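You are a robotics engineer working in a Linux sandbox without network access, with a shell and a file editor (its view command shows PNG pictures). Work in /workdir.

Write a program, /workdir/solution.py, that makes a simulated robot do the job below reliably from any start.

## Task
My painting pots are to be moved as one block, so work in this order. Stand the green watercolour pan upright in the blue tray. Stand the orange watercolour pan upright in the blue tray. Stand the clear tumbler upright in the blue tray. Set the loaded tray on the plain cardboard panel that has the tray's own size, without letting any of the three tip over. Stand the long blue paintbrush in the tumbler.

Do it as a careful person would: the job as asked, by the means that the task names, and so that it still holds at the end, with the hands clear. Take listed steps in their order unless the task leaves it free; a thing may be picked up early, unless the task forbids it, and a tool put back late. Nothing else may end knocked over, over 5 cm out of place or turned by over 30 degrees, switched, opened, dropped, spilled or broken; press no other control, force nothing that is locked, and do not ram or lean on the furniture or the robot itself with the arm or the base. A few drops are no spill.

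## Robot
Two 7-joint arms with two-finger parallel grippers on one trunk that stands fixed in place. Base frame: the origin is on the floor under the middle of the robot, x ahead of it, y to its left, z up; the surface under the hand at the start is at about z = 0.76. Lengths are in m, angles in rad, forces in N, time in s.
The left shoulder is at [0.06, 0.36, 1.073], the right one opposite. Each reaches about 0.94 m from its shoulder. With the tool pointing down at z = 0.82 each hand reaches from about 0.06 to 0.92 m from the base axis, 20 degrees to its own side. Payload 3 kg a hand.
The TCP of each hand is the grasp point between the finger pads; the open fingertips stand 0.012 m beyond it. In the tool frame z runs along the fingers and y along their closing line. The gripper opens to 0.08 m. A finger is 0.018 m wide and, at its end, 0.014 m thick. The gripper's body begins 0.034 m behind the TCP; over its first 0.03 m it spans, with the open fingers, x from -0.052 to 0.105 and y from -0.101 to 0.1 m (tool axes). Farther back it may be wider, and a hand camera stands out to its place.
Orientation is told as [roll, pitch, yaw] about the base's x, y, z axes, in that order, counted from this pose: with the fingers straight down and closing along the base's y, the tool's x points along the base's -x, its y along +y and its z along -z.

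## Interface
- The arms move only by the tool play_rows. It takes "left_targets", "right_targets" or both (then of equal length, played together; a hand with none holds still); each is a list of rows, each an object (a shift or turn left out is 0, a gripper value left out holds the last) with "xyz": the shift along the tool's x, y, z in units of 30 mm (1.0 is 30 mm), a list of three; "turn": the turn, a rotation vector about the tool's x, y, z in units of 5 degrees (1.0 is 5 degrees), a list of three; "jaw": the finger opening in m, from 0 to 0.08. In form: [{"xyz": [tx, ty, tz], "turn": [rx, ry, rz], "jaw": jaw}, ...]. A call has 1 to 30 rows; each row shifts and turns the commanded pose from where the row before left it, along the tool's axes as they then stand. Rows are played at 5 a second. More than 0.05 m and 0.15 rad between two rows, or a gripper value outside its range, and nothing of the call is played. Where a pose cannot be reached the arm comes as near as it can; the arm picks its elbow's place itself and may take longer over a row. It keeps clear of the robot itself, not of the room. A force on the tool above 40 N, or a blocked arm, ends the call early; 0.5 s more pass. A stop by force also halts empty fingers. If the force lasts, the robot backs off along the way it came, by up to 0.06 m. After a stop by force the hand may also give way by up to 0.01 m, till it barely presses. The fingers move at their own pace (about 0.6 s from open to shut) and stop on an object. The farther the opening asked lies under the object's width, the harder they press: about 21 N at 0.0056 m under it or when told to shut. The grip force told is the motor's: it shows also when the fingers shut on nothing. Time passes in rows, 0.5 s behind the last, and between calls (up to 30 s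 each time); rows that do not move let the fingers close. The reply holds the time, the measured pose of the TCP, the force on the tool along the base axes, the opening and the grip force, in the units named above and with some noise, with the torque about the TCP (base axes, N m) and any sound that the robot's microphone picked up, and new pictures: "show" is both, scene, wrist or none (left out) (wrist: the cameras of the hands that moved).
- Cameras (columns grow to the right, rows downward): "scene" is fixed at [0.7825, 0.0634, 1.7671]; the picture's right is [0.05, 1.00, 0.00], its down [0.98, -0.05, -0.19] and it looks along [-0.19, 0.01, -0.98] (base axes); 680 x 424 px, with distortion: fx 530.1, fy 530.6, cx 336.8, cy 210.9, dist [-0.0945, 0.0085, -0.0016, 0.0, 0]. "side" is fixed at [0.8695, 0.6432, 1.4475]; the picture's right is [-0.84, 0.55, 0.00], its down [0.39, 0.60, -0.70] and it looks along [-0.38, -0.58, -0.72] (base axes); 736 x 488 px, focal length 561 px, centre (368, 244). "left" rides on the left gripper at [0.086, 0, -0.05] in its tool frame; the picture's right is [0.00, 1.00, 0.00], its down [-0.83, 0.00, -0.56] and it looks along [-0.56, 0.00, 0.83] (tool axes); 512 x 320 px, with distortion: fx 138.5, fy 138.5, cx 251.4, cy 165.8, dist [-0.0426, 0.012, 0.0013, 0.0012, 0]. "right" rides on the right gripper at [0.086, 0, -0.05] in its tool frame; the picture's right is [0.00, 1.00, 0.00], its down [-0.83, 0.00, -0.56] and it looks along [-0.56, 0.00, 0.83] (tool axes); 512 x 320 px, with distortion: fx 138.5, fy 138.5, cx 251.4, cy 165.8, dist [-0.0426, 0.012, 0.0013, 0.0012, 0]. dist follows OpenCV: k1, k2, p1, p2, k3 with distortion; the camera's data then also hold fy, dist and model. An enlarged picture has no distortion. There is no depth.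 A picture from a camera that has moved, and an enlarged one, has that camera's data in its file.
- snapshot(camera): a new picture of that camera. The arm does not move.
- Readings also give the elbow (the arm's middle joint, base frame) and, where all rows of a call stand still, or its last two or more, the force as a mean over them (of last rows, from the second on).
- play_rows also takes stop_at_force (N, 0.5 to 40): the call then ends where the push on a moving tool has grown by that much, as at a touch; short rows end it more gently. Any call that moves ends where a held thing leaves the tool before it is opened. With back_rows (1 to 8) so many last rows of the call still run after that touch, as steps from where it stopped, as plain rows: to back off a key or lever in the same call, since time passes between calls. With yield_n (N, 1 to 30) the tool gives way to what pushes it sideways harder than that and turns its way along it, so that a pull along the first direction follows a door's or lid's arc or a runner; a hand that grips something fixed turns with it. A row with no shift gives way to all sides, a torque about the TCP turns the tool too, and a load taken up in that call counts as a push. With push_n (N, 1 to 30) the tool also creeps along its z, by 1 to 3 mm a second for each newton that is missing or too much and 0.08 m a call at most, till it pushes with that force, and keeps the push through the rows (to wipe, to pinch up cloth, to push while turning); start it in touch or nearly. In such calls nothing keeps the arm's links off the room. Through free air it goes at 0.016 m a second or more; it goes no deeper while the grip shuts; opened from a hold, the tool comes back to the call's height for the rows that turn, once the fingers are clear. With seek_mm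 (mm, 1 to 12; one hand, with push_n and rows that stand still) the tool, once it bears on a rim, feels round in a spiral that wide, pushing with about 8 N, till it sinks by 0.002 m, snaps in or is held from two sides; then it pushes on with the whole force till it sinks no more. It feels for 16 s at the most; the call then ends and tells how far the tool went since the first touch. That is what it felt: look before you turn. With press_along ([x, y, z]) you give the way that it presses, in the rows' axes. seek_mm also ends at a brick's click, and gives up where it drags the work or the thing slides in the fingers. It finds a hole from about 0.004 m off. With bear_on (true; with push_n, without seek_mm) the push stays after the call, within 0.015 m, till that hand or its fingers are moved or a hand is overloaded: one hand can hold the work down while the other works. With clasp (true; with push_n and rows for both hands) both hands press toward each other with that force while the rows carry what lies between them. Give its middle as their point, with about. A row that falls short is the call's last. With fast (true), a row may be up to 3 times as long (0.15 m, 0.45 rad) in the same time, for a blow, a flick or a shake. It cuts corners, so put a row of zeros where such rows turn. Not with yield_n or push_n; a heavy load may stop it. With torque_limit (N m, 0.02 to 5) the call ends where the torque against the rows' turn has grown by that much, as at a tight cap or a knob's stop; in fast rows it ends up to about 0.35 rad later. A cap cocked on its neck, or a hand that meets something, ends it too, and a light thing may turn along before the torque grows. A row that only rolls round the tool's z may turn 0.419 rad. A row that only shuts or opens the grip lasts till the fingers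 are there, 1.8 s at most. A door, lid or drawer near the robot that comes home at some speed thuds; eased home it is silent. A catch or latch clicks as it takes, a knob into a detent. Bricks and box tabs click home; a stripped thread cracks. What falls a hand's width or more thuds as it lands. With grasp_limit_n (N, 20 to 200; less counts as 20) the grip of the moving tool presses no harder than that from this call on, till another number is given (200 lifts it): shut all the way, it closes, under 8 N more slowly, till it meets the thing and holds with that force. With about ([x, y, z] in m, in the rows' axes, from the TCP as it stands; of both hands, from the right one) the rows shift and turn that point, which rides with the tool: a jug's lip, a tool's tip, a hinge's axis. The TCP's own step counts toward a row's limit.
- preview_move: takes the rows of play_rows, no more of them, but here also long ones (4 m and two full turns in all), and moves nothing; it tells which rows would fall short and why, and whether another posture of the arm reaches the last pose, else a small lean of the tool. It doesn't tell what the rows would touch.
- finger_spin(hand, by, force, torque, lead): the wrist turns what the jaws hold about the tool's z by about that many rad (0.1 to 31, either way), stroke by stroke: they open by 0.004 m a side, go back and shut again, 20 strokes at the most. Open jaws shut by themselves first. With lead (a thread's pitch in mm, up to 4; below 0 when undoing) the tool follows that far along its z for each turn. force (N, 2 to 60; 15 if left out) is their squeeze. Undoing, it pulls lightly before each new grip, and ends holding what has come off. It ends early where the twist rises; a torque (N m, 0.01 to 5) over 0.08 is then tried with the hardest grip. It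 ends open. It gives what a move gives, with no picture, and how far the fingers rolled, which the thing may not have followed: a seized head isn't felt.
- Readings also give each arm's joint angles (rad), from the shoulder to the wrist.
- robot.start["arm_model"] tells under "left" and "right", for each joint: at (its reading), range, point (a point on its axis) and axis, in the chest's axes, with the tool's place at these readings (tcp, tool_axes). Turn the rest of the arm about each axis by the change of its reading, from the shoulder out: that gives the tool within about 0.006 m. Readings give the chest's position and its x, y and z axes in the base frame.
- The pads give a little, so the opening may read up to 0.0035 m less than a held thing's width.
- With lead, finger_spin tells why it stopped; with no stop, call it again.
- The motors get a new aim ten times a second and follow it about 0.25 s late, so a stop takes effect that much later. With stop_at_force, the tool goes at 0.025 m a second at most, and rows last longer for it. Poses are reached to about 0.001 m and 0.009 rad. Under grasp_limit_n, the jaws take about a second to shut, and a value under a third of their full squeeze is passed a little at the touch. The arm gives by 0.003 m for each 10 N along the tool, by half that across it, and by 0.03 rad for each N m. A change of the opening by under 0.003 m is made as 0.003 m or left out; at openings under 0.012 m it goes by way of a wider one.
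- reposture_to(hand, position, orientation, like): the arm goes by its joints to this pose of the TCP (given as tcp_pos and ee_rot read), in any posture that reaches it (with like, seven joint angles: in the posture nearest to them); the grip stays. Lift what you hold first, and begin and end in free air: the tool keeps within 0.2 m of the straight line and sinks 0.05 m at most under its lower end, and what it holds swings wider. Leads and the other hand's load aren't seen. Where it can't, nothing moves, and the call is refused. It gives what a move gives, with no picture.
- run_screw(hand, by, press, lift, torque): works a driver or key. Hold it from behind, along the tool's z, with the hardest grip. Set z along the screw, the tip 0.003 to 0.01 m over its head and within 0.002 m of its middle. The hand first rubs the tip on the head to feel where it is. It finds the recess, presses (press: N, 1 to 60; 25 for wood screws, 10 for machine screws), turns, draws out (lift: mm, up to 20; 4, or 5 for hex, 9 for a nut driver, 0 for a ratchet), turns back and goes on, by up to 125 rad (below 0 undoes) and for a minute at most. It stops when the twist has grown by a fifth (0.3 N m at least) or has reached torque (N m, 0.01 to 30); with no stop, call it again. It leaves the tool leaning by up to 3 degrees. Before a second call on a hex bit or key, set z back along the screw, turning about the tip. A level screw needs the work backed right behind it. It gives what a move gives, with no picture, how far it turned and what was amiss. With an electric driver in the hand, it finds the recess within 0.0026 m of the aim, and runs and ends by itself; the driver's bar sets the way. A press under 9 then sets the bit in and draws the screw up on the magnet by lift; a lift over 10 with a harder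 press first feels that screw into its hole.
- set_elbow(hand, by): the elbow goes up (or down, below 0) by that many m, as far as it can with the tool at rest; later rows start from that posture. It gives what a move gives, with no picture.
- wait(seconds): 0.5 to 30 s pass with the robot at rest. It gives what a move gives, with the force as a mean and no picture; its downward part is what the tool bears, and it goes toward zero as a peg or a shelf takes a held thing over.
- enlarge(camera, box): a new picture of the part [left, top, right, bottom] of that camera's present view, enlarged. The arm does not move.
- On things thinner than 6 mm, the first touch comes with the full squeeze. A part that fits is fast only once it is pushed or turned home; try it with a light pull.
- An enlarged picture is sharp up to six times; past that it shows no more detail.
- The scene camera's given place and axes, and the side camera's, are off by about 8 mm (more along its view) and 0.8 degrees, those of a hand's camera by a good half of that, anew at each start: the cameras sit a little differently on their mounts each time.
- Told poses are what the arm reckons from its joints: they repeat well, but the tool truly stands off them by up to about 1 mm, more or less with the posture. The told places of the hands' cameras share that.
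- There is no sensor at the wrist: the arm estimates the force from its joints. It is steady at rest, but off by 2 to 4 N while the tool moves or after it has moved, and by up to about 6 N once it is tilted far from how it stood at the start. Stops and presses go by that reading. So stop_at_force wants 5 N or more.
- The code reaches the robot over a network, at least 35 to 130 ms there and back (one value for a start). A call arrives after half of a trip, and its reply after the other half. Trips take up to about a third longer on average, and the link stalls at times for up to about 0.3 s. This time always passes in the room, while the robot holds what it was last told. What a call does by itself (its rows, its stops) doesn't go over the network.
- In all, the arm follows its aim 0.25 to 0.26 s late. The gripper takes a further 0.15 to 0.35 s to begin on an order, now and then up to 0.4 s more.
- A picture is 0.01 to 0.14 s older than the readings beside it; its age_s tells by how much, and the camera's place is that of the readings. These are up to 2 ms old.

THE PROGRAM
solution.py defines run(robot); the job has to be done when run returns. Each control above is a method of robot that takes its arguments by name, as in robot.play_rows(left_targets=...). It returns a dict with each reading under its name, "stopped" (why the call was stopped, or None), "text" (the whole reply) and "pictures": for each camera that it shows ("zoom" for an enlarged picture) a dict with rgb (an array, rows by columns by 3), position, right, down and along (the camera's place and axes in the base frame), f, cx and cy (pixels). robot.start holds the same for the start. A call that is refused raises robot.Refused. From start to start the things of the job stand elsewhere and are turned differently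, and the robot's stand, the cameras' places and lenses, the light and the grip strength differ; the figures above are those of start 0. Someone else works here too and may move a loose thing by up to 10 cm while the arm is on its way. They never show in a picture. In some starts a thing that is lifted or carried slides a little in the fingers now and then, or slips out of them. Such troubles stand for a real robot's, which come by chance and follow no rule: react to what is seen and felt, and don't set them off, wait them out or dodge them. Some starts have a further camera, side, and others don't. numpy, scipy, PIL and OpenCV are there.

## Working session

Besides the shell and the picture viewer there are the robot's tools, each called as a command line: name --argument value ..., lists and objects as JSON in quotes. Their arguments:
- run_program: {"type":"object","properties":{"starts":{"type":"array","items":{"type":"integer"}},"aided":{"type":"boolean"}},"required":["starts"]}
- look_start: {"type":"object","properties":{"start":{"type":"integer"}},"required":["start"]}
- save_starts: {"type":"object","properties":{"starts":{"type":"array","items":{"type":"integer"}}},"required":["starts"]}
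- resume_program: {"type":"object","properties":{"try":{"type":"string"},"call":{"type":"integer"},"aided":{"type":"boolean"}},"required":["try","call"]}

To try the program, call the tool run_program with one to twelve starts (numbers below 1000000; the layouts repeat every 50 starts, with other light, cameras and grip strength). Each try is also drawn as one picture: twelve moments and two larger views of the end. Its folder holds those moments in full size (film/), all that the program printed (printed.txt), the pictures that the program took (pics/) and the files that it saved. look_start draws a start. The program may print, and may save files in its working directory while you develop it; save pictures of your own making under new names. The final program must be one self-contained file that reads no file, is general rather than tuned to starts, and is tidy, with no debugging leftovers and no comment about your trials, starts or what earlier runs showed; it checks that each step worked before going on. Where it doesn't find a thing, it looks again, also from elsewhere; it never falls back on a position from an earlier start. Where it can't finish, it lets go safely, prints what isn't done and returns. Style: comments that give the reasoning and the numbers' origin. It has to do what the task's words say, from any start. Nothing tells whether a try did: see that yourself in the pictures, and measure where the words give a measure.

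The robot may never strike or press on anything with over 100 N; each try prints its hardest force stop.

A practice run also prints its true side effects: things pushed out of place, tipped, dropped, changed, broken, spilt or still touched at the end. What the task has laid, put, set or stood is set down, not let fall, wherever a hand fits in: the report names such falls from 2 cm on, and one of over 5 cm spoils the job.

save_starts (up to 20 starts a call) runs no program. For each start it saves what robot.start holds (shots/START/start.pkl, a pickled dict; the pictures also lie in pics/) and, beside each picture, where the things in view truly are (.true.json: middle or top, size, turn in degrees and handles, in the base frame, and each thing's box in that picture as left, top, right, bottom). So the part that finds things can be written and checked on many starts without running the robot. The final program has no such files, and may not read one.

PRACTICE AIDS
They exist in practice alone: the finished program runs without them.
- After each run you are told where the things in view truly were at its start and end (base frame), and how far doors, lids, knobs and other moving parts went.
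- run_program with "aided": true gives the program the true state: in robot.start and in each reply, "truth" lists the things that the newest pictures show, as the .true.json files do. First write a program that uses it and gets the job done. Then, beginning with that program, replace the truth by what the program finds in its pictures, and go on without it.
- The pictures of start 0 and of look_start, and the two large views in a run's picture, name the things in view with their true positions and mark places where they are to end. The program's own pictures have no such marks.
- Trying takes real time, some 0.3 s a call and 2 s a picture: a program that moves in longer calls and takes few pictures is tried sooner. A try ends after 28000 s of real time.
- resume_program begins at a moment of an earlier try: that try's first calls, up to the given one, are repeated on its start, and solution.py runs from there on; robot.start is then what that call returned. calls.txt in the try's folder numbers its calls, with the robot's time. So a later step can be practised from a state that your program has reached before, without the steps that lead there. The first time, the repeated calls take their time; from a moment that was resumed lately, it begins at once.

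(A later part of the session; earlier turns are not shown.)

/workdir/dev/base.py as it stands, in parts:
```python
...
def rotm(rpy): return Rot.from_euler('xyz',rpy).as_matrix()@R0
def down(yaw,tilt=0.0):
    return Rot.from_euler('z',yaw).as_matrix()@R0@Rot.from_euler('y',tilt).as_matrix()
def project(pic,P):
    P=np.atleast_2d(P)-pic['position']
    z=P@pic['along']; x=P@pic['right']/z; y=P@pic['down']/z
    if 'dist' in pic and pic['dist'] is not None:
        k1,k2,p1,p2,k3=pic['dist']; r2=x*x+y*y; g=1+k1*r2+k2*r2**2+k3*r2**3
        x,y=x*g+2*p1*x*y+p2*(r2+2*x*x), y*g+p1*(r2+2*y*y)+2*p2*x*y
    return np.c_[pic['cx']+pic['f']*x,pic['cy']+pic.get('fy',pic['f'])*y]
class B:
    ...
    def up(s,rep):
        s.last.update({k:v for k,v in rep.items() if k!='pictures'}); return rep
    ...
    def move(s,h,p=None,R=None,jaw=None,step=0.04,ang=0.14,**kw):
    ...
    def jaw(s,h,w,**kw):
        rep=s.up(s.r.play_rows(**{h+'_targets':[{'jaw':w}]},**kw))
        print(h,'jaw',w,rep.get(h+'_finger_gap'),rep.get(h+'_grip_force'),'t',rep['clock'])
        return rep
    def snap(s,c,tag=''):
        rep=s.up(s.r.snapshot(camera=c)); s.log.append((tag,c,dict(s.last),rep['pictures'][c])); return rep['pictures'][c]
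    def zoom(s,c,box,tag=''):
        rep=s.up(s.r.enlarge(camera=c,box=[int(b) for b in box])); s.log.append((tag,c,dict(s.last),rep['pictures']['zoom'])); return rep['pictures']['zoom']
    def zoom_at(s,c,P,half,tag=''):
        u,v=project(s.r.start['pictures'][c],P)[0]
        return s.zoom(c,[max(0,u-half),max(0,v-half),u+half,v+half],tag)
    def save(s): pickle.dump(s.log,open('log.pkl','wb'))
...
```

run_program --starts '[0]' --aided true

```text
start 0: the program ran to its end; ended at 6 s after 11 calls; force stops 0; side effects: none; picture: runs/003_start0/film.png
truly, at the start (base frame, m): green watercolour pan middle [0.74, 0.35, 0.769], turned -90.0 degrees; parts tray top [0.714, 0.1, 0.764], turned -6.0 degrees; orange watercolour pan middle [0.567, 0.357, 0.769], turned -170.0 degrees; tumbler middle [0.765, -0.034, 0.802], turned -17.0 degrees; parts tray middle [0.714, 0.1, 0.775], turned -6.0 degrees; cardboard panel top [0.624, -0.259, 0.763], turned 46.0 degrees; art brush middle [0.577, 0.16, 0.765], turned 80.0 degrees; water glass top [0.765, -0.034, 0.772], turned -17.0 degrees; cardboard panel middle [0.624, -0.259, 0.761], turned 46.0 degrees; cardboard trimming middle [0.828, 0.03, 0.761], turned -82.0 degrees; short craft stick middle [0.905, -0.165, 0.761], turned 0.0 degrees; glue rod middle [0.877, -0.245, 0.763], turned -92.0 degrees; glue rod middle [0.879, -0.27, 0.763], turned -89.0 degrees; short bamboo peg middle [0.9, -0.195, 0.762], turned -8.0 degrees; springy stick end middle [0.919, -0.165, 0.761], turned to -0.0 degrees (shut 0.0, open 12.0)
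truly, at the end (base frame, m): green watercolour pan middle [0.74, 0.35, 0.769], turned -90.0 degrees; parts tray top [0.714, 0.1, 0.764], turned -6.0 degrees; orange watercolour pan middle [0.567, 0.357, 0.769], turned -170.0 degrees; tumbler middle [0.765, -0.034, 0.802], turned -17.0 degrees; parts tray middle [0.714, 0.1, 0.775], turned -6.0 degrees; cardboard panel top [0.624, -0.259, 0.763], turned 46.0 degrees; art brush middle [0.577, 0.16, 0.765], turned 80.0 degrees; water glass top [0.765, -0.034, 0.772], turned -17.0 degrees; cardboard panel middle [0.624, -0.259, 0.761], turned 46.0 degrees; cardboard trimming middle [0.828, 0.03, 0.761], turned -82.0 degrees; short craft stick middle [0.905, -0.165, 0.761], turned 0.0 degrees; glue rod middle [0.877, -0.245, 0.763], turned -92.0 degrees; cardboard cash card middle [0.85, 0.335, 0.761], turned -95.0 degrees; cardboard trimming middle [0.835, 0.105, 0.761], turned -102.0 degrees; short bamboo peg middle [0.9, -0.195, 0.762], turned -8.0 degrees; cardboard cash card middle [0.865, 0.225, 0.761], turned -82.0 degrees
truly, parts that move: springy stick end turns from 0 (shut) to 12 (open) degrees: -0 at the start, -0 to -0 on the way, -0 at the end
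<class 'list'>
{'position': array([0.8695, 0.6432, 1.4475]), 'right': array([-0.8352,  0.5499,  0.    ]), 'down': array([ 0.3937,  0.598 , -0.6981]), 'along': array([-0.3839, -0.5831, -0.716 ]), 'f': 2282.3, 'cx': 1095.9, 'cy': 231.8, 'age_s': 0.065, 'rgb': (488, 736, 3)}
{'position': array([0.8695, 0.6432, 1.4475]), 'right': array([-0.8352,  0.5499,  0.    ]), 'down': array([ 0.3937,  0.598 , -0.6981]), 'along': array([-0.3839, -0.5831, -0.716 ]), 'f': 1825.8, 'cx': 729.1, 'cy': 68.3, 'age_s': 0.079, 'rgb': (488, 736, 3)}
{'position': array([0.8695, 0.6432, 1.4475]), 'right': array([-0.8352,  0.5499,  0.    ]), 'down': array([ 0.3937,  0.598 , -0.6981]), 'along': array([-0.3839, -0.5831, -0.716 ]), 'f': 3423.4, 'cx': 630.3, 'cy': -951.6, 'age_s': 0.082, 'rgb': (488, 736, 3)}
{'position': array([0.8695, 0.6432, 1.4475]), 'right': array([-0.8352,  0.5499,  0.    ]), 'down': array([ 0.3937,  0.598 , -0.6981]), 'along': array([-0.3839, -0.5831, -0.716 ]), 'f': 1956.2, 'cx': 416.8, 'cy': 87.1, 'age_s': 0.076, 'rgb': (488, 736, 3)}
right err [-0.2 -0.3  0.8] rot [-0.     0.002  0.   ] F [0.8, -0.4, -0.2] M [-0.01, 0.13, -0.12] gap 0.0799 0.1 t 1.9
clock: 1.9
left_tcp_pos: [0.4899, 0.2521, 1.0413]
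left_ee_rot: [0.0, 0.002, 0.0]
left_wrist_force: [0.4, 0.5, 1.2]
left_moment: [-0.09, 0.01, -0.07]
left_finger_gap: 0.0799
left_grip_force: 0.1
left_joint angles: [0.113, -0.278, 0.127, 2.454, 0.044, 0.965, 0.211]
left_elbow: [0.051, 0.3499, 1.3989]
right_tcp_pos: [0.6998, -0.0603, 0.9308]
right_ee_rot: [0.0, 0.0, 0.002]
right_wrist_force: [0.8, -0.4, -0.2]
right_moment: [-0.01, 0.13, -0.12]
right_finger_gap: 0.0799
right_grip_force: 0.1
right_joint angles: [0.367, 0.632, 0.091, 1.522, -0.065, 0.991, 0.473]
right_elbow: [0.2938, -0.263, 1.279]
right joints allow a turn about the tool's z of: [1.745, -4.538]
chest position: [-0.0004, -0.0002, 1.073]
chest axes: [[1.0, 0.0, 0.0004], [0.0, 1.0, 0.0], [-0.0004, 0.0, 1.0]]
{'position': array([ 0.6125, -0.0609,  0.9806]), 'right': array([-7.e-04,  1.e+00, -9.e-04]), 'down': array([0.8267, 0.0011, 0.5626]), 'along': array([ 5.626e-01, -3.000e-04, -8.267e-01]), 'f': 213.0, 'cx': 249.3, 'cy': 170.1, 'age_s': 0.096, 'rgb': (320, 512, 3)}
left err [-0.2 -0.2 -0.5] rot [-0.    -0.002 -0.006] F [-2.0, 1.0, 2.1] M [0.05, -0.16, 0.12] gap 0.0799 0.1 t 5.0
right err [ 0.1 -0.5 -0.6] rot [ 0.002 -0.001  0.   ] F [1.1, 0.5, 0.3] M [-0.19, -0.01, -0.28] gap 0.0799 0.1 t 6.3
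```

```bash
cd /workdir; ls -R runs/003_start0 | head -60; cat runs/003_start0/calls.txt | cut -c1-200; cat > dev/mont.py <<'E'
import sys, cv2, numpy as np
def mont(ims,cols,w=None,out='/workdir/dev/v.png'):
    ims=[cv2.imread(i) if isinstance(i,str) else i for i in ims]
    if w: ims=[cv2.resize(i,(w,int(i.shape[0]*w/i.shape[1])),interpolation=cv2.INTER_AREA if w<i.shape[1] else cv2.INTER_CUBIC) for i in ims]
    H=max(i.shape[0] for i in ims); W=max(i.shape[1] for i in ims)
    rows=(len(ims)+cols-1)//cols
    M=np.zeros((rows*H,cols*W,3),np.uint8)
    for k,i in enumerate(ims):
        if i.ndim==2: i=cv2.cvtColor(i,cv2.COLOR_GRAY2BGR)
        M[k//cols*H:k//cols*H+i.shape[0],k%cols*W:k%cols*W+i.shape[1]]=i
    cv2.imwrite(out,M)
if __name__=='__main__':
    mont(sys.argv[3:],int(sys.argv[1]),int(sys.argv[2]))
E
python3 dev/mont.py 2 680 $(ls runs/003_start0/pics/*.png | grep -v 000_)
```

```text
runs/003_start0:
calls.txt
film
film.png
log.pkl
pics
printed.txt
solution.py

runs/003_start0/film:
00_0s.png
01_0s.png
02_0s.png
03_6s.png
04_6s.png
05_6s.png
06_6s.png
07_6s.png
08_6s.png
09_6s.png
10_6s.png
11_6s.png

runs/003_start0/pics:
000_left.json
000_left.png
000_right.json
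000_right.png
000_scene.json
000_scene.png
000_side.json
000_side.png
001_zoom.json
001_zoom.png
002_zoom.json
002_zoom.png
003_zoom.json
003_zoom.png
004_zoom.json
004_zoom.png
006_right.json
006_right.png
007_zoom.json
007_zoom.png
011_left.json
011_left.png
012_side.json
012_side.png
1 0.1 s enlarge
2 0.2 s enlarge
3 0.2 s enlarge
4 0.3 s enlarge
5 1.9 s play_rows
6 1.9 s snapshot
7 2.0 s enlarge
8 5.0 s play_rows
9 6.3 s play_rows
10 6.4 s snapshot
11 6.5 s snapshot
```

View /workdir/dev/v.png

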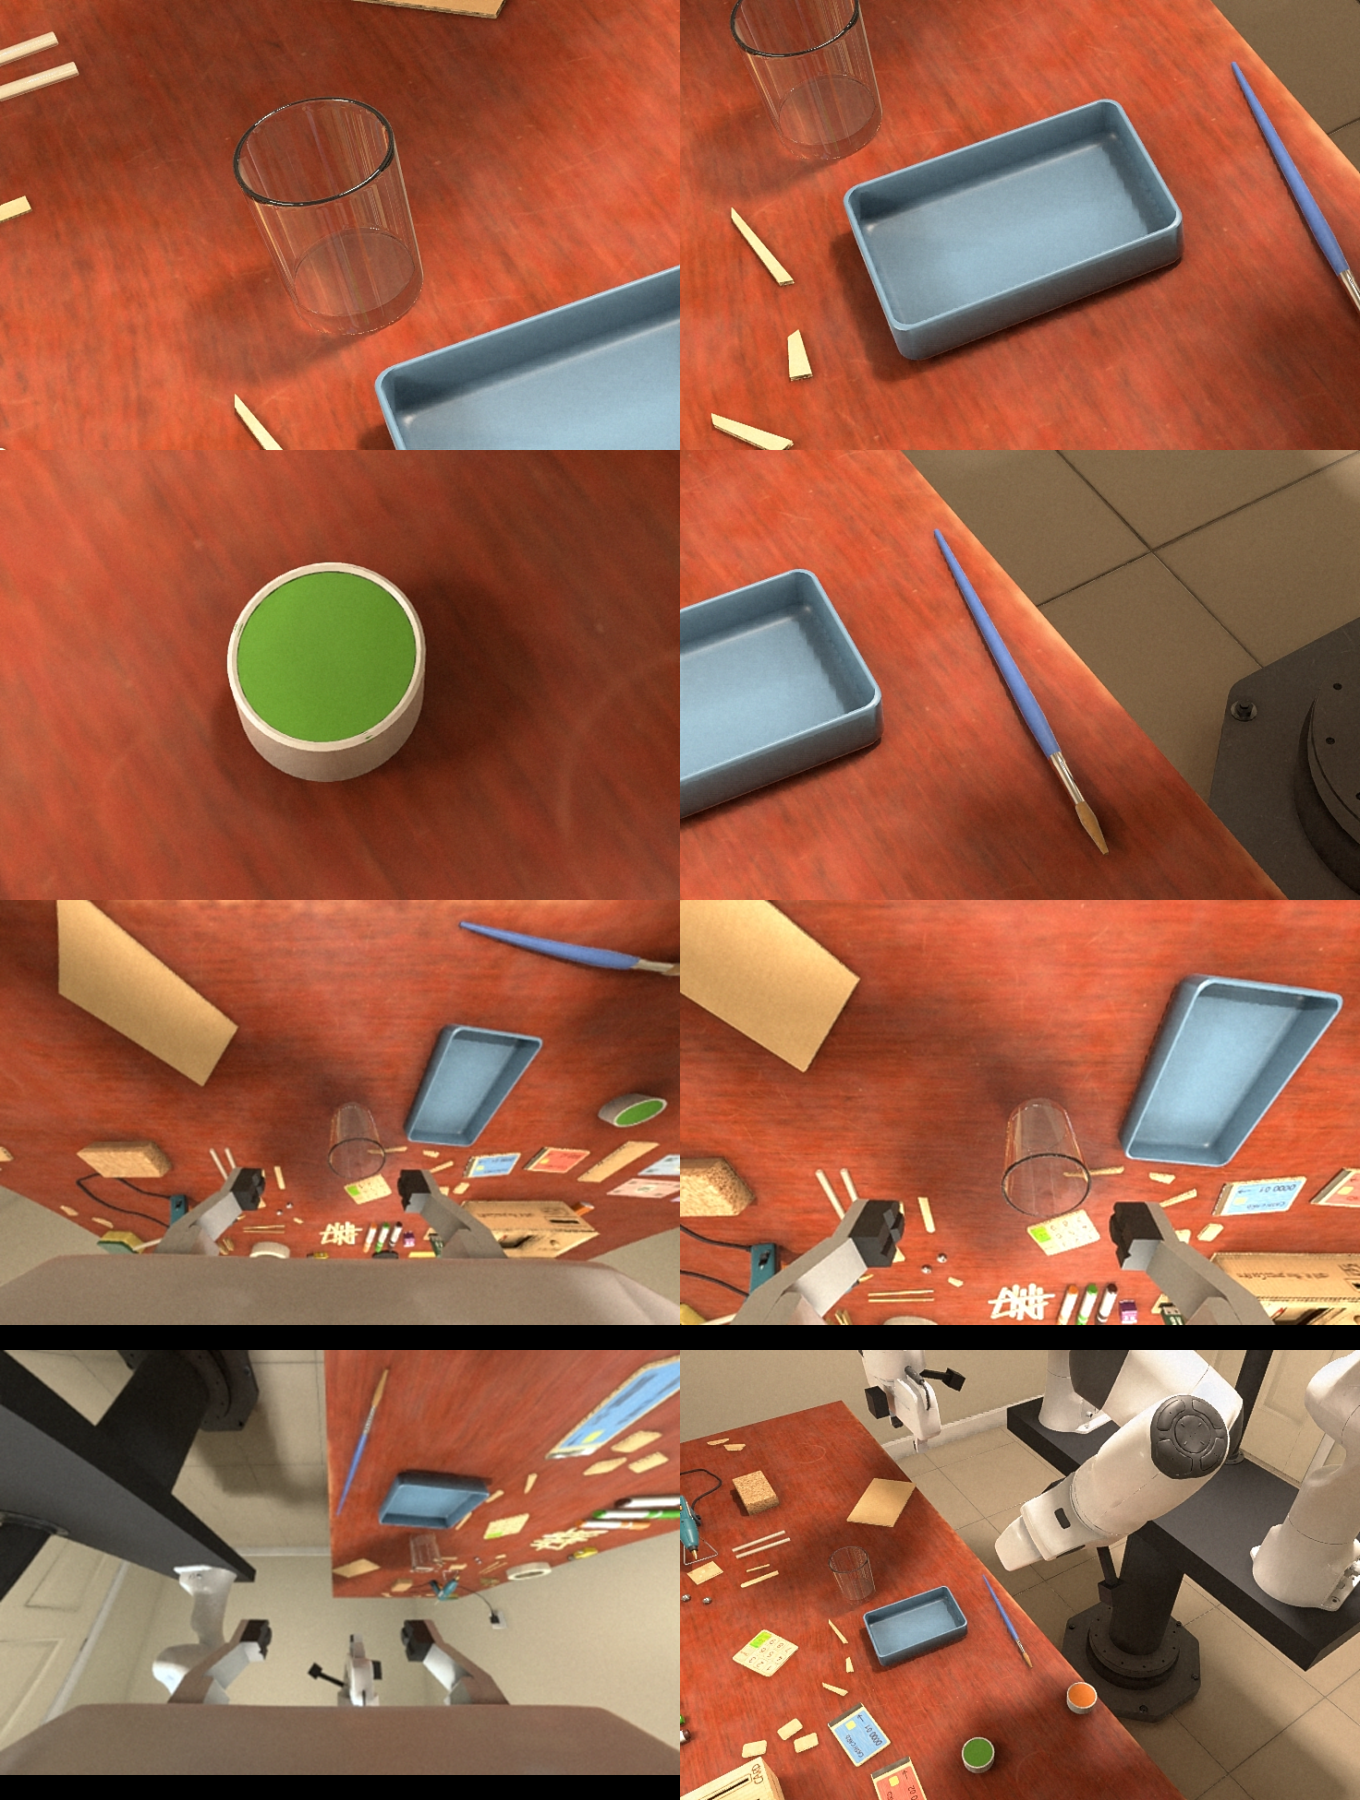

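```bash
cd /workdir; cat > dev/e1.py <<'E'
def run(robot):
    b=B(robot)
    b.move('right',(0.6,-0.15,1.0),down(0))
    b.move('left',(0.6,0.22,1.0),down(-np.pi/2,-np.radians(50)))
    p=b.snap('left')
    u,v=project(p,(0.6,-0.15,1.05))[0]
    print(u,v)
    b.zoom('left',[u-45,v-30,u+45,v+30])
    b.move('right',(0.6,-0.15,1.0),down(np.pi/2))
    b.zoom('left',[u-45,v-30,u+45,v+30])
    b.save()
E
cat dev/base.py dev/e1.py > solution.py
```

```text
(no output)
```

run_program --starts '[0]'

```text
start 0: the program ran to its end; ended at 7 s after 6 calls; force stops 0; side effects: none; picture: runs/004_start0/film.png
truly, at the start (base frame, m): green watercolour pan middle [0.74, 0.35, 0.769], turned -90.0 degrees; parts tray top [0.714, 0.1, 0.764], turned -6.0 degrees; orange watercolour pan middle [0.567, 0.357, 0.769], turned -170.0 degrees; tumbler middle [0.765, -0.034, 0.802], turned -17.0 degrees; parts tray middle [0.714, 0.1, 0.775], turned -6.0 degrees; cardboard panel top [0.624, -0.259, 0.763], turned 46.0 degrees; art brush middle [0.577, 0.16, 0.765], turned 80.0 degrees; water glass top [0.765, -0.034, 0.772], turned -17.0 degrees; cardboard panel middle [0.624, -0.259, 0.761], turned 46.0 degrees; cardboard trimming middle [0.828, 0.03, 0.761], turned -82.0 degrees; short craft stick middle [0.905, -0.165, 0.761], turned 0.0 degrees; glue rod middle [0.877, -0.245, 0.763], turned -92.0 degrees; glue rod middle [0.879, -0.27, 0.763], turned -89.0 degrees; short bamboo peg middle [0.9, -0.195, 0.762], turned -8.0 degrees; springy stick end middle [0.919, -0.165, 0.761], turned to -0.0 degrees (shut 0.0, open 12.0)
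truly, at the end (base frame, m): green watercolour pan middle [0.74, 0.35, 0.769], turned -90.0 degrees; parts tray top [0.714, 0.1, 0.764], turned -6.0 degrees; orange watercolour pan middle [0.567, 0.357, 0.769], turned -170.0 degrees; tumbler middle [0.765, -0.034, 0.802], turned -17.0 degrees; parts tray middle [0.714, 0.1, 0.775], turned -6.0 degrees; cardboard panel top [0.624, -0.259, 0.763], turned 46.0 degrees; art brush middle [0.577, 0.16, 0.765], turned 80.0 degrees; water glass top [0.765, -0.034, 0.772], turned -17.0 degrees; cardboard panel middle [0.624, -0.259, 0.761], turned 46.0 degrees; cardboard trimming middle [0.835, 0.105, 0.761], turned -102.0 degrees; cardboard cash card middle [0.865, 0.225, 0.761], turned -82.0 degrees; cardboard cash card middle [0.85, 0.335, 0.761], turned -95.0 degrees; cardboard trimming middle [0.87, 0.135, 0.761], turned -55.0 degrees; short craft stick middle [0.905, -0.165, 0.761], turned 0.0 degrees; glue rod middle [0.877, -0.245, 0.763], turned -92.0 degrees; cardboard trimming middle [0.828, 0.03, 0.761], turned -82.0 degrees
truly, parts that move: springy stick end turns from 0 (shut) to 12 (open) degrees: -0 at the start, -0 to -0 on the way, -0 at the end
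right err [ 0.3 -0.6 -0.2] rot [0.    0.    0.002] F [0.6, 1.8, -0.8] M [-0.36, 0.11, -0.17] gap 0.0799 0.1 t 1.0
left err [-0.4 -0.4  0.5] rot [ 0.002 -0.005 -0.004] F [-1.3, 0.3, 1.2] M [-0.05, -0.1, 0.09] gap 0.0799 0.1 t 4.2
251.8902678439736 205.24208289424251
right err [-0.1 -0.1  0.1] rot [-0.002 -0.     0.   ] F [1.0, 1.0, -0.5] M [-0.24, 0.09, -0.16] gap 0.0799 0.0 t 7.3
```

```bash
cd /workdir; cat > dev/t1.py <<'E'
import sys; sys.path.insert(0,'dev')
from base import *; from mont import mont
log=pickle.load(open('runs/004_start0/log.pkl','rb'))
ims=[]
for k,(tag,c,st,pic) in enumerate(log[1:]):
    p=np.array(st['right_tcp_pos']); R=rotm(st['right_ee_rot'])
    a=np.arange(-0.13,0.13,0.0004); z=np.arange(-0.2,0.03,0.0004)
    A,Z=np.meshgrid(a,z)
    P=p+A.reshape(-1,1)*R[:,k]+Z.reshape(-1,1)*R[:,2]
    uv=project(pic,P).astype(np.float32).reshape(*A.shape,2)
    im=cv2.remap(pic['rgb'][:,:,::-1].copy(),uv[...,0],uv[...,1],cv2.INTER_CUBIC)
    for x in range(-120,130,20):
        c_=int((x/1000+0.13)/0.0004); cv2.line(im,(c_,0),(c_,600),(0,255,255) if x==0 else (0,160,0),1); cv2.putText(im,str(x),(c_,570),0,0.35,(255,0,0))
    for x in range(-200,30,20):
        c_=int((x/1000+0.2)/0.0004); cv2.line(im,(0,c_),(700,c_),(0,255,255) if x==0 else (0,160,0),1); cv2.putText(im,str(x),(0,c_),0,0.35,(255,0,0))
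    ims.append(im)
mont(ims,2)
E
python3 dev/t1.py
```

```text
(no output)
```

View /workdir/dev/v.png

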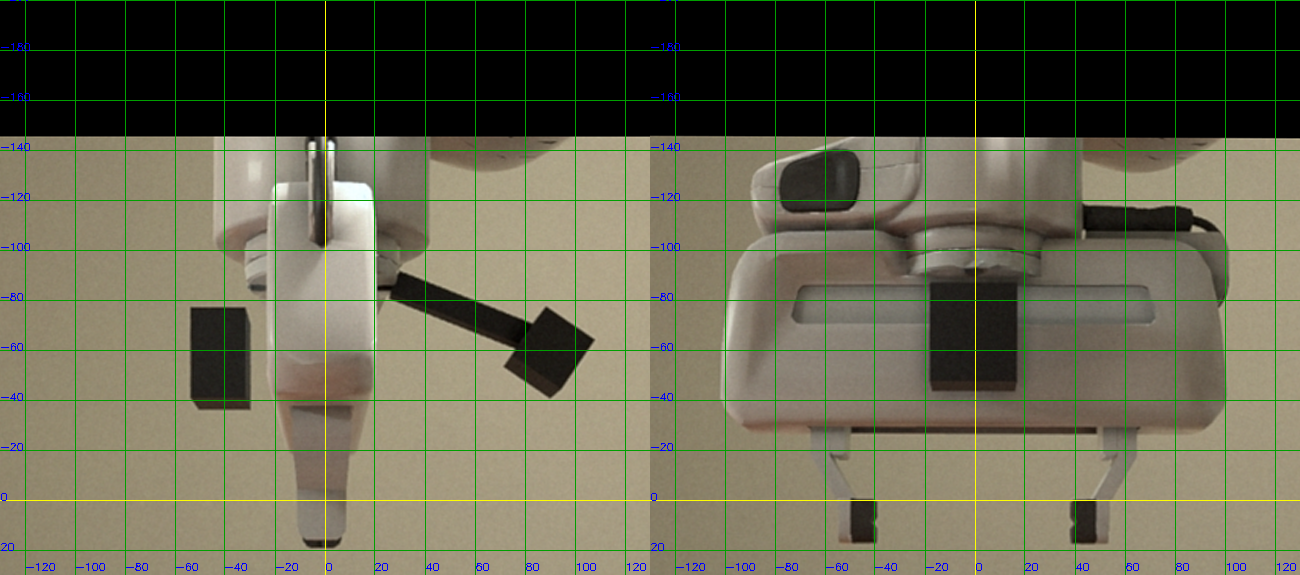

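```bash
cd /workdir; cat > dev/layout.py <<'E'
import numpy as np
from scipy.optimize import differential_evolution, minimize
def rect_pts(c,ax,h_along,h_across):
    n=np.array([-ax[1],ax[0]])
    return [c+a*h_along*ax+b*h_across*n for a in(-1,1) for b in (-1,1)]
def wall(p,r=0): return [72-r-p[0],72-r+p[0],47-r-p[1],47-r+p[1]]
def rect_dist(p,c,ax,ha,hb):
    n=np.array([-ax[1],ax[0]]); d=np.array([abs((p-c)@ax)-ha,abs((p-c)@n)-hb])
    return np.linalg.norm(np.maximum(d,0))+min(d.max(),0)
def cl(x):
    A=x[0:2];B=x[2:4];T=x[4:6];pa,pb,g=x[6:9]
    c=wall(A,22)+wall(B,22)+wall(T,31)
    c+=[np.linalg.norm(A-B)-44,np.linalg.norm(A-T)-52,np.linalg.norm(B-T)-52]
    for P,ph in((A,pa),(B,pb)):
        ax=np.array([np.cos(ph),np.sin(ph)])
        for q in rect_pts(P,ax,39.5,9): c+=wall(q)
    ax=np.array([np.cos(pb),np.sin(pb)])
    c.append(rect_dist(A,B,ax,39.5,9)-22)
    f=np.array([g+1,-47+10.5]); ex=np.array([1.,0])
    c+=[rect_dist(A,f,ex,12,10.5)-22,rect_dist(B,f,ex,12,10.5)-22,rect_dist(T,f,ex,12,10.5)-31]
    c.append(T[0]-32.5-(g+5)-2)
    return np.array(c)
res=[]
rng=np.random.default_rng(0)
for k in range(300):
    x0=np.r_[rng.uniform(-50,10),rng.uniform(-25,25),rng.uniform(-50,10),rng.uniform(-25,25),35,rng.uniform(-15,15),rng.uniform(0,3.14,2),rng.uniform(-30,0),0]
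    r=minimize(lambda x:-x[9]-0.01*x[8],x0,constraints={'type':'ineq','fun':lambda x:cl(x)-x[9]},method='SLSQP')
    if r.success: res.append(r.x)
res.sort(key=lambda x:-x[9])
seen=[]
for x in res:
    if any(np.abs(x[:6]-s[:6]).max()<4 for s in seen): continue
    seen.append(x); print(np.round(x[:6],1),np.round(np.degrees(x[6:8])%180),np.round(x[8:],1))
    if len(seen)>8: break
E
python3 dev/layout.py
```

```text
[-28.8  21.3  -7.2 -21.3  37.3  12.3] [180. 170.] [-45.5   3.7]
[ -7.2  21.3 -28.8 -21.3  37.3 -12.3] [160.   0.] [-67.1   3.7]
[ -7.2 -21.3 -28.8  21.3  37.3  12.3] [178. 180.] [-45.5   3.7]
[-28.8 -21.3  -7.2  21.3  37.3 -12.3] [180. 174.] [-67.1   3.7]
[ -6.4  21.5 -46.5  -4.   37.5 -12.5] [160.  90.] [-7.3  3.5]
[ -6.4 -21.5 -46.5   4.   37.5  12.5] [12. 90.] [-44.5   3.5]
[-46.5  -4.   -6.4  21.5  37.5 -12.5] [ 90. 163.] [-7.3  3.5]
[-46.5   4.   -6.4 -21.5  37.5  12.5] [90. 18.] [-44.5   3.5]
[  1.6  23.4 -30.8  -8.6  39.4 -14.4] [  5. 179.] [-4.   1.6]
```

```bash
cd /workdir; cat > dev/e2.py <<'E'
def allt(rep):
    return {t['name']:t for t in rep['truth'] if 'centre' in t}
def show(b,names):
    rep=b.up(b.r.snapshot(camera='side')); T=allt(rep)
    for n in names:
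        if n in T: print('   ',n,T[n]['centre'],T[n]['yaw'],T[n]['tilt'],T[n]['foot_top_z'])
    return T
def near(a,ref,per=np.pi): return ref+(a-ref+per/2)%per-per/2
def run(robot):
    b=B(robot); T=allt(robot.start)
    tr=T['parts tray']; c=np.array(tr['centre'][:2]); yaw=near(np.radians(tr['yaw']),0)
    U=np.array([np.cos(yaw),np.sin(yaw)]); V=np.array([-U[1],U[0]])
    at=lambda u,v:c+U*u/1000+V*v/1000
    names=['green watercolour pan','orange watercolour pan','tumbler','parts tray','art brush']
    b.move('right',(0.5,-0.35,1.0))
    for n,uv,ph in (('green watercolour pan',(-6.4,21.5),160),('orange watercolour pan',(-46.5,-4),90)):
        p=T[n]['centre']; y=near(yaw+np.radians(ph)-np.pi/2,-0.3)
        b.move('left',(p[0],p[1],0.85),down(y),jaw=0.07)
        b.move('left',(p[0],p[1],0.778),down(y),step=0.02)
        b.jaw('left',0.0)
        b.move('left',(p[0],p[1],0.83),down(y),step=0.02)
        q=at(*uv)
        b.move('left',(*q,0.83),down(y))
        b.snap('left')
        b.move('left',(*q,0.7825),down(y),step=0.01)
        b.jaw('left',0.049)
        b.move('left',(*q,0.85),down(y),step=0.02)
        show(b,[n,'parts tray']); print(q)
    b.move('left',(0.5,0.35,1.0),down(0))
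    p=T['tumbler']['centre']; y=0.3
    b.move('right',(p[0],p[1],0.90),down(y),jaw=0.08)
    b.snap('right')
    b.move('right',(p[0],p[1],0.825),down(y),step=0.02)
    b.jaw('right',0.0)
    b.move('right',(p[0],p[1],0.88),down(y),step=0.02)
    q=at(37.5,-12.5)
    b.move('right',(*q,0.88),down(y),step=0.025)
    b.snap('right')
    b.move('right',(*q,0.8295),down(y),step=0.01)
    b.jaw('right',0.08)
    b.move('right',(*q,0.92),down(y),step=0.02)
    show(b,names); print(q)
    g=at(-8,-48.5); R=down(yaw+np.pi,np.radians(24)); print(R)
    b.move('right',(*q,0.92),down(1.7))
    b.move('right',np.r_[g,0.782]-0.12*R[:,2],R,jaw=0.014)
    b.snap('right')
    b.move('right',(*g,0.782),R,step=0.015)
    b.snap('right')
    show(b,names)
    b.jaw('right',0.0)
    show(b,names)
    b.move('right',(*g,0.81),R,step=0.005)
    show(b,names)
    b.zoom_at('side',(*c,0.82),110)
    b.up(robot.wait(seconds=5))
    show(b,names)
    pn=T['cardboard panel']; yp=near(np.radians(pn['yaw']),yaw); U=np.array([np.cos(yp),np.sin(yp)]); V=np.array([-U[1],U[0]]); c=np.array(pn['centre'][:2])
    g=at(-8,-48.5); R=down(yp+np.pi,np.radians(24))
    b.move('right',(*g,0.81),R,step=0.015,ang=0.06)
    show(b,names)
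    b.snap('right')
    b.move('right',(*g,0.785),R,step=0.005)
    b.jaw('right',0.014)
    b.move('right',np.r_[g,0.785]-0.12*R[:,2],R,step=0.015)
    show(b,names)
    b.save()
E
cat dev/base.py dev/e2.py > solution.py
```

```text
(no output)
```

run_program --starts '[22]' --aided true

```text
start 22: the program ran to its end; ended at 69 s after 53 calls; force stops 0; side effects: none; picture: runs/005_start22/film.png
truly, at the start (base frame, m): green watercolour pan middle [0.594, 0.229, 0.769], turned -90.0 degrees; parts tray top [0.603, 0.004, 0.764], turned -7.0 degrees; orange watercolour pan middle [0.66, 0.348, 0.769], turned 177.0 degrees; tumbler middle [0.57, -0.115, 0.802], turned 24.0 degrees; parts tray middle [0.603, 0.004, 0.775], turned -7.0 degrees; cardboard panel top [0.518, -0.324, 0.763], turned 34.0 degrees; art brush middle [0.466, 0.153, 0.765], turned -88.0 degrees; water glass top [0.57, -0.115, 0.772], turned 24.0 degrees; cardboard panel middle [0.518, -0.324, 0.761], turned 34.0 degrees; cardboard cash card middle [0.75, 0.285, 0.761], turned -95.0 degrees; cardboard cash card middle [0.765, 0.175, 0.761], turned -82.0 degrees; cardboard trimming middle [0.735, 0.055, 0.761], turned -102.0 degrees; cardboard trimming middle [0.77, 0.085, 0.761], turned -55.0 degrees; cardboard strip middle [0.755, 0.39, 0.761], turned -2.0 degrees; blank cardboard key middle [0.832, 0.148, 0.761], turned -98.0 degrees; glue rod middle [0.777, -0.295, 0.763], turned -92.0 degrees
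truly, at the end (base frame, m): green watercolour pan middle [0.501, -0.308, 0.776], turned -48.0 degrees; parts tray top [0.519, -0.324, 0.767], turned 34.0 degrees; orange watercolour pan middle [0.484, -0.354, 0.776], turned -145.0 degrees; tumbler middle [0.557, -0.313, 0.809], turned 65.0 degrees; parts tray middle [0.519, -0.324, 0.778], turned 34.0 degrees; cardboard panel top [0.518, -0.324, 0.763], turned 34.0 degrees; art brush middle [0.466, 0.153, 0.765], turned -88.0 degrees; water glass top [0.557, -0.313, 0.779], turned 65.0 degrees; cardboard panel middle [0.518, -0.324, 0.761], turned 34.0 degrees; sanding block middle [0.745, -0.47, 0.775], turned -88.0 degrees; glue rod middle [0.779, -0.32, 0.763], turned -89.0 degrees; glue rod middle [0.777, -0.295, 0.763], turned -92.0 degrees; cardboard cash card middle [0.75, 0.285, 0.761], turned -95.0 degrees; cardboard strip middle [0.755, 0.39, 0.761], turned -2.0 degrees; short bamboo peg middle [0.8, -0.245, 0.762], turned -8.0 degrees; short craft stick middle [0.805, -0.215, 0.761], turned 0.0 degrees
truly, parts that move: springy stick end turns from 0 (shut) to 12 (open) degrees: -0 at the start, -0 to -0 on the way, -0 at the end; glue gun trigger slides from 0 (shut) to 9 (open) mm: -0 at the start, -0 to -0 on the way, -0 at the end
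02  0.002 -0.001] F [1.1, -1.2, -3.3] M [0.07, -0.04, -0.06] gap 0.0145 0.1 t 50.5
    green watercolour pan [0.601, 0.029, 0.773] -90.0 0 [0.764, 0.782]
    orange watercolour pan [0.557, 0.003, 0.773] 174.0 0 [0.764, 0.782]
    tumbler [0.639, -0.013, 0.806] 24.0 0 [0.764, 0.849]
    parts tray [0.603, 0.004, 0.775] -7.0 0 [0.76, 0.79]
    art brush [0.466, 0.153, 0.765] -88.0 0 [0.76, 0.77]
right jaw 0.0 0.0026 40.9 t 51.8
    green watercolour pan [0.6, 0.027, 0.773] -89.0 0 [0.764, 0.782]
    orange watercolour pan [0.557, 0.003, 0.773] 174.0 0 [0.764, 0.782]
    tumbler [0.639, -0.013, 0.806] 24.0 0 [0.764, 0.849]
    parts tray [0.603, 0.003, 0.775] -7.0 0 [0.76, 0.79]
    art brush [0.466, 0.153, 0.765] -88.0 0 [0.76, 0.77]
right err [-0.1 -0.  -0.2] rot [-0.003  0.005 -0.   ] F [0.8, 1.2, -9.7] M [-0.28, -0.03, -0.26] gap 0.0026 41.1 t 53.6
    green watercolour pan [0.601, 0.027, 0.8] -90.0 1 [0.79, 0.809]
    orange watercolour pan [0.558, 0.004, 0.8] 174.0 1 [0.791, 0.81]
    tumbler [0.64, -0.013, 0.834] 23.0 1 [0.79, 0.877]
    parts tray [0.603, 0.004, 0.802] -7.0 1 [0.786, 0.818]
    art brush [0.466, 0.153, 0.765] -88.0 0 [0.76, 0.77]
    green watercolour pan [0.601, 0.027, 0.8] -90.0 1 [0.79, 0.809]
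    orange watercolour pan [0.558, 0.004, 0.8] 174.0 1 [0.791, 0.81]
    tumbler [0.64, -0.013, 0.833] 23.0 1 [0.79, 0.877]
    parts tray [0.603, 0.004, 0.802] -7.0 1 [0.786, 0.818]
    art brush [0.466, 0.153, 0.765] -88.0 0 [0.76, 0.77]
right err [-1.4  1.2 -0.7] rot [-0.002 -0.004 -0.006] F [1.8, -0.5, -6.0] M [-0.06, 0.06, 0.02] gap 0.0026 40.3 t 64.4
    green watercolour pan [0.5, -0.306, 0.799] -49.0 1 [0.79, 0.809]
    orange watercolour pan [0.483, -0.352, 0.8] -146.0 1 [0.79, 0.809]
    tumbler [0.556, -0.312, 0.834] 64.0 1 [0.79, 0.877]
    parts tray [0.517, -0.323, 0.802] 33.0 1 [0.786, 0.818]
    art brush [0.466, 0.153, 0.765] -88.0 0 [0.76, 0.77]
right err [ 0.3 -0.7  0. ] rot [ 0.006 -0.     0.004] F [1.7, -0.2, -4.9] M [0.02, 0.22, 0.04] gap 0.0026 40.8 t 66.1
right jaw 0.014 0.0136 0.1 t 67.0
right err [-1.4 -0.1  0.5] rot [-0.003  0.001  0.001] F [1.3, -0.3, -2.7] M [0.09, 0.04, -0.08] gap 0.0136 0.0 t 69.4
    green watercolour pan [0.501, -0.308, 0.776] -48.0 0 [0.767, 0.785]
    orange watercolour pan [0.484, -0.354, 0.776] -145.0 0 [0.767, 0.785]
    tumbler [0.557, -0.313, 0.809] 65.0 0 [0.767, 0.852]
    parts tray [0.519, -0.324, 0.778] 34.0 0 [0.763, 0.793]
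    art brush [0.466, 0.153, 0.765] -88.0 0 [0.76, 0.77]
```

```bash
cd /workdir; grep -v "^  " runs/005_start22/printed.txt | cut -c1-170 | head -50; python3 dev/mont.py 3 512 $(ls runs/005_start22/pics/*.png | grep -v 000_ | grep -v side) runs/005_start22/film/11*
```

```text
right err [0.6 0.2 1. ] rot [ 0.004 -0.002  0.   ] F [0.5, 0.4, -1.7] M [-0.16, 0.21, 0.03] gap 0.08 0.1 t 1.4
left err [-0.3 -0.1  1.1] rot [ 0.004 -0.     0.003] F [0.1, -0.7, 0.0] M [0.17, 0.06, -0.02] gap 0.0699 0.0 t 3.6
left err [ 0.2  0.1 -0.4] rot [-0.006  0.004 -0.001] F [-0.4, -0.5, -0.1] M [0.02, -0.23, -0.03] gap 0.0699 0.1 t 4.9
left jaw 0.0 0.0423 40.6 t 6.8
left err [0.  0.1 0.1] rot [-0.    -0.005  0.003] F [0.4, 0.9, -0.3] M [0.03, -0.07, -0.11] gap 0.0423 40.7 t 8.0
left err [-0.7 -1.1 -0.8] rot [-0.002  0.001 -0.004] F [1.1, 0.1, -0.7] M [0.11, 0.01, -0.14] gap 0.0423 41.2 t 10.0
left err [0.1 1.3 0.7] rot [-0.002  0.001  0.003] F [0.6, 0.1, -1.6] M [0.2, -0.1, -0.11] gap 0.0423 41.0 t 11.8
left jaw 0.049 0.0493 0.1 t 13.0
left err [-0.1 -0.2 -0.1] rot [ 0.007 -0.001 -0.004] F [1.3, 0.2, -1.0] M [0.02, 0.15, -0.14] gap 0.0493 0.1 t 14.3
[0.5992679  0.02611971]
left err [ 0.1 -0.1 -0.6] rot [-0.005  0.003 -0.003] F [1.4, -0.4, -1.3] M [0.01, 0.07, -0.1] gap 0.0705 0.0 t 16.8
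left err [ 0.  -0.3  0.3] rot [ 0.003 -0.     0.001] F [0.9, -0.3, 0.0] M [0.08, -0.01, -0.08] gap 0.0705 0.0 t 18.1
left jaw 0.0 0.0423 41.0 t 20.0
left err [ 0.3  0.1 -0.5] rot [0.004 0.002 0.003] F [1.1, -0.7, -2.7] M [0.1, -0.01, -0.17] gap 0.0423 41.2 t 21.2
left err [-0.7  0.3  2.8] rot [-0.009 -0.002 -0.002] F [0.6, 0.7, -0.2] M [0.06, -0.07, -0.1] gap 0.042 41.0 t 23.6
left err [ 3.1 -4.2 18.2] rot [-0.102 -0.036 -0.025] F [-6.7, 2.0, 32.6] M [-3.01, -0.3, -0.57] gap 0.0423 41.0 t 25.4
left jaw 0.049 0.0493 0.0 t 26.5
left err [ -1.2  -0.5 -18.6] rot [0.096 0.028 0.019] F [1.2, -0.6, -1.8] M [0.05, -0.13, -0.15] gap 0.0493 0.0 t 27.7
[0.55635913 0.00569674]
left err [-0.8 -1.4  2.3] rot [0.002 0.    0.004] F [1.4, -0.6, -0.5] M [0.16, -0.02, -0.12] gap 0.0493 0.0 t 30.3
right err [0.  0.1 0.4] rot [0.004 0.001 0.   ] F [-0.3, -0.5, -2.2] M [-0.04, 0.04, -0.04] gap 0.08 0.1 t 32.3
right err [ 0.3 -0.6  0. ] rot [-0.002 -0.001 -0.   ] F [-0.9, 0.2, -1.5] M [-0.1, -0.05, 0.08] gap 0.08 0.1 t 33.7
right jaw 0.0 0.0632 40.7 t 35.4
right err [ 0.  -0.2  0.1] rot [-0.002 -0.001 -0.   ] F [-0.5, -0.5, -5.3] M [0.03, 0.11, 0.0] gap 0.0632 40.8 t 36.5
right err [-0.5  1.   0.6] rot [-0.001 -0.003 -0.   ] F [1.1, 0.1, -5.3] M [-0.11, 0.27, -0.05] gap 0.0632 41.0 t 38.1
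right err [ 0.1  0.1 -0.2] rot [-0.001 -0.003 -0.   ] F [-0.9, 0.6, -3.3] M [-0.04, 0.08, 0.05] gap 0.0632 41.1 t 39.9
right jaw 0.08 0.08 0.0 t 41.1
right err [ 0.7 -0.7 -0.8] rot [-0.005  0.008  0.   ] F [0.4, 1.3, -1.0] M [-0.15, 0.17, -0.03] gap 0.08 0.0 t 42.7
[ 0.63869711 -0.01297693]
[[ 0.90673603 -0.12186934  0.40370489]
 [-0.11133319 -0.99254615 -0.04956873]
 [ 0.40673664  0.         -0.91354546]]
right err [-0.1  0.5  0.2] rot [ 0.003 -0.004 -0.   ] F [-0.1, -0.7, -2.4] M [0.15, 0.01, -0.01] gap 0.08 0.1 t 45.5
right err [-0.6  0.1  0.4] rot [ 0.002 -0.002  0.002] F [2.8, 0.7, -4.4] M [-0.03, 0.13, -0.06] gap 0.0145 0.1 t 48.1
right err [-0.  -0.6 -0.5] rot [ 0.002  0.002 -0.001] F [1.1, -1.2, -3.3] M [0.07, -0.04, -0.06] gap 0.0145 0.1 t 50.5
right jaw 0.0 0.0026 40.9 t 51.8
right err [-0.1 -0.  -0.2] rot [-0.003  0.005 -0.   ] F [0.8, 1.2, -9.7] M [-0.28, -0.03, -0.26] gap 0.0026 41.1 t 53.6
right err [-1.4  1.2 -0.7] rot [-0.002 -0.004 -0.006] F [1.8, -0.5, -6.0] M [-0.06, 0.06, 0.02] gap 0.0026 40.3 t 64.4
right err [ 0.3 -0.7  0. ] rot [ 0.006 -0.     0.004] F [1.7, -0.2, -4.9] M [0.02, 0.22, 0.04] gap 0.0026 40.8 t 66.1
right jaw 0.014 0.0136 0.1 t 67.0
right err [-1.4 -0.1  0.5] rot [-0.003  0.001  0.001] F [1.3, -0.3, -2.7] M [0.09, 0.04, -0.08] gap 0.0136 0.0 t 69.4
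```

View /workdir/dev/v.png

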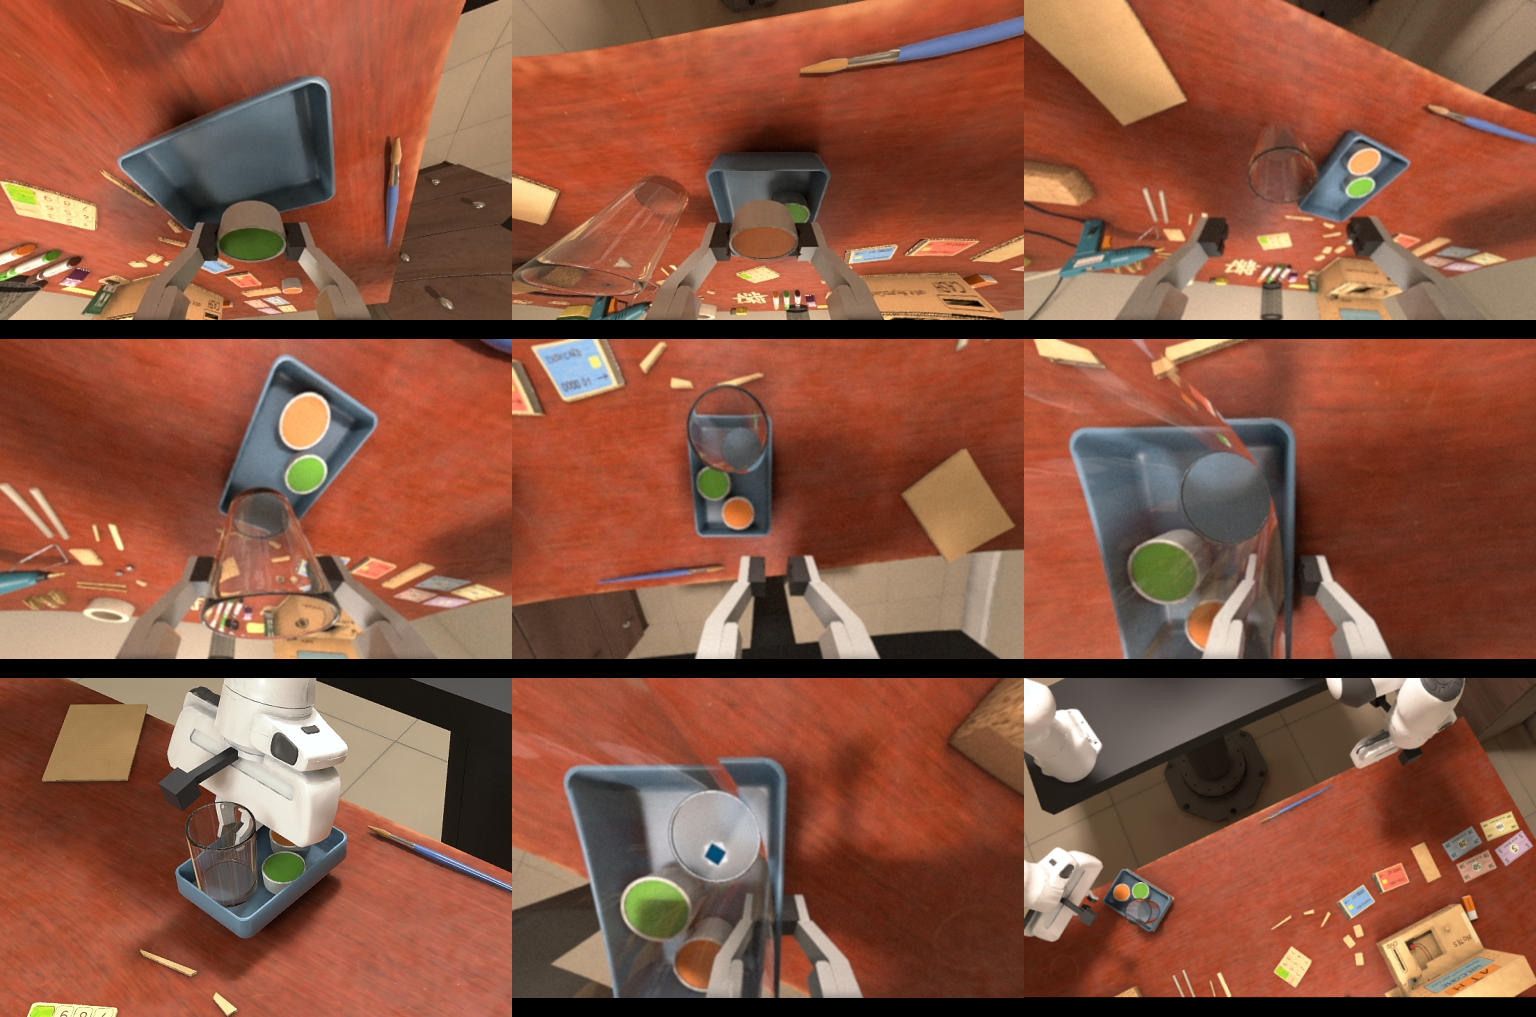

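```bash
cd /workdir; cat > dev/e3.py <<'E'
def run(robot):
    b=B(robot); known={}
    def upd():
        for t in b.last['truth']:
            if 'centre' in t:
                o=known.get(t['name'])
                if o and t['name'] in names and np.abs(np.array(o['centre'])-t['centre']).max()>0.003: print('MOVED',t['name'],o['centre'],t['centre'],o['yaw'],t['yaw'],b.last['clock'])
                known[t['name']]=t
    names=['green watercolour pan','orange watercolour pan','tumbler','parts tray','art brush','cardboard panel']
    upd()
    def snap(c,tag): p=b.snap(c,tag); upd(); return p
    def zoom(c,p,P,r,tag):
        u,v=project(p,P)[0]; h=p['f']*r/((np.array(P)-p['position'])@p['along'])
        H,W=p['rgb'].shape[:2]
        try: b.zoom(c,[max(0,u-h),max(0,v-h),min(W,u+h),min(H,v+h)],tag); upd()
        except robot.Refused as e: print('refused',e)
    import io,contextlib
    def mv(*a,**k):
        with contextlib.redirect_stdout(io.StringIO()) as f: b.move(*a,**k)
        if 'STOP' in f.getvalue(): print(f.getvalue())
    mv('left',(0.38,0.5,1.05),down(0)); mv('right',(0.38,-0.5,1.05),down(0))
    ps=snap('scene','park')
    for h,s in (('left',1),('right',-1)):
        for yaw,p in ((1.0,(0.6,0.28,0.97)),(-0.4,(0.66,0.22,0.93)),(-1.8,(0.6,0.16,0.97))):
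            mv(h,(p[0],s*p[1],p[2]),down(s*yaw)); snap(h,'cal')
        for n,z,r in (('green watercolour pan',0.87,0.06),('orange watercolour pan',0.87,0.06),('parts tray',0.9,0.1)) if s>0 else (('tumbler',0.92,0.08),('cardboard panel',0.9,0.1),('art brush',0.9,0.13)):
            if n not in known: print('unknown',n); continue
            c=known[n]['centre']
            mv(h,(c[0],c[1],0.95),down(0.3*-s)); mv(h,(c[0],c[1],z))
            p=snap(h,n); zoom(h,p,known[n]['centre'],r,n)
            mv(h,(c[0],c[1],0.95))
        mv(h,(0.38,s*0.5,1.05),down(0))
    zoom('scene',ps,(0.65,-0.1,0.78),0.2,'mid')
    if 'cardboard panel' not in known: print([t['name'] for t in b.last['truth']])
    r=robot.preview_move(right_targets=[{'xyz':[-10,5,5]},{'xyz':[-15,5,0]},{'turn':[0,0,40]}]); print({k:v for k,v in r.items() if not k.startswith(('left','right','chest','truth'))})
    b.save()
E
cat dev/base.py dev/e3.py > solution.py
```

```text
(no output)
```

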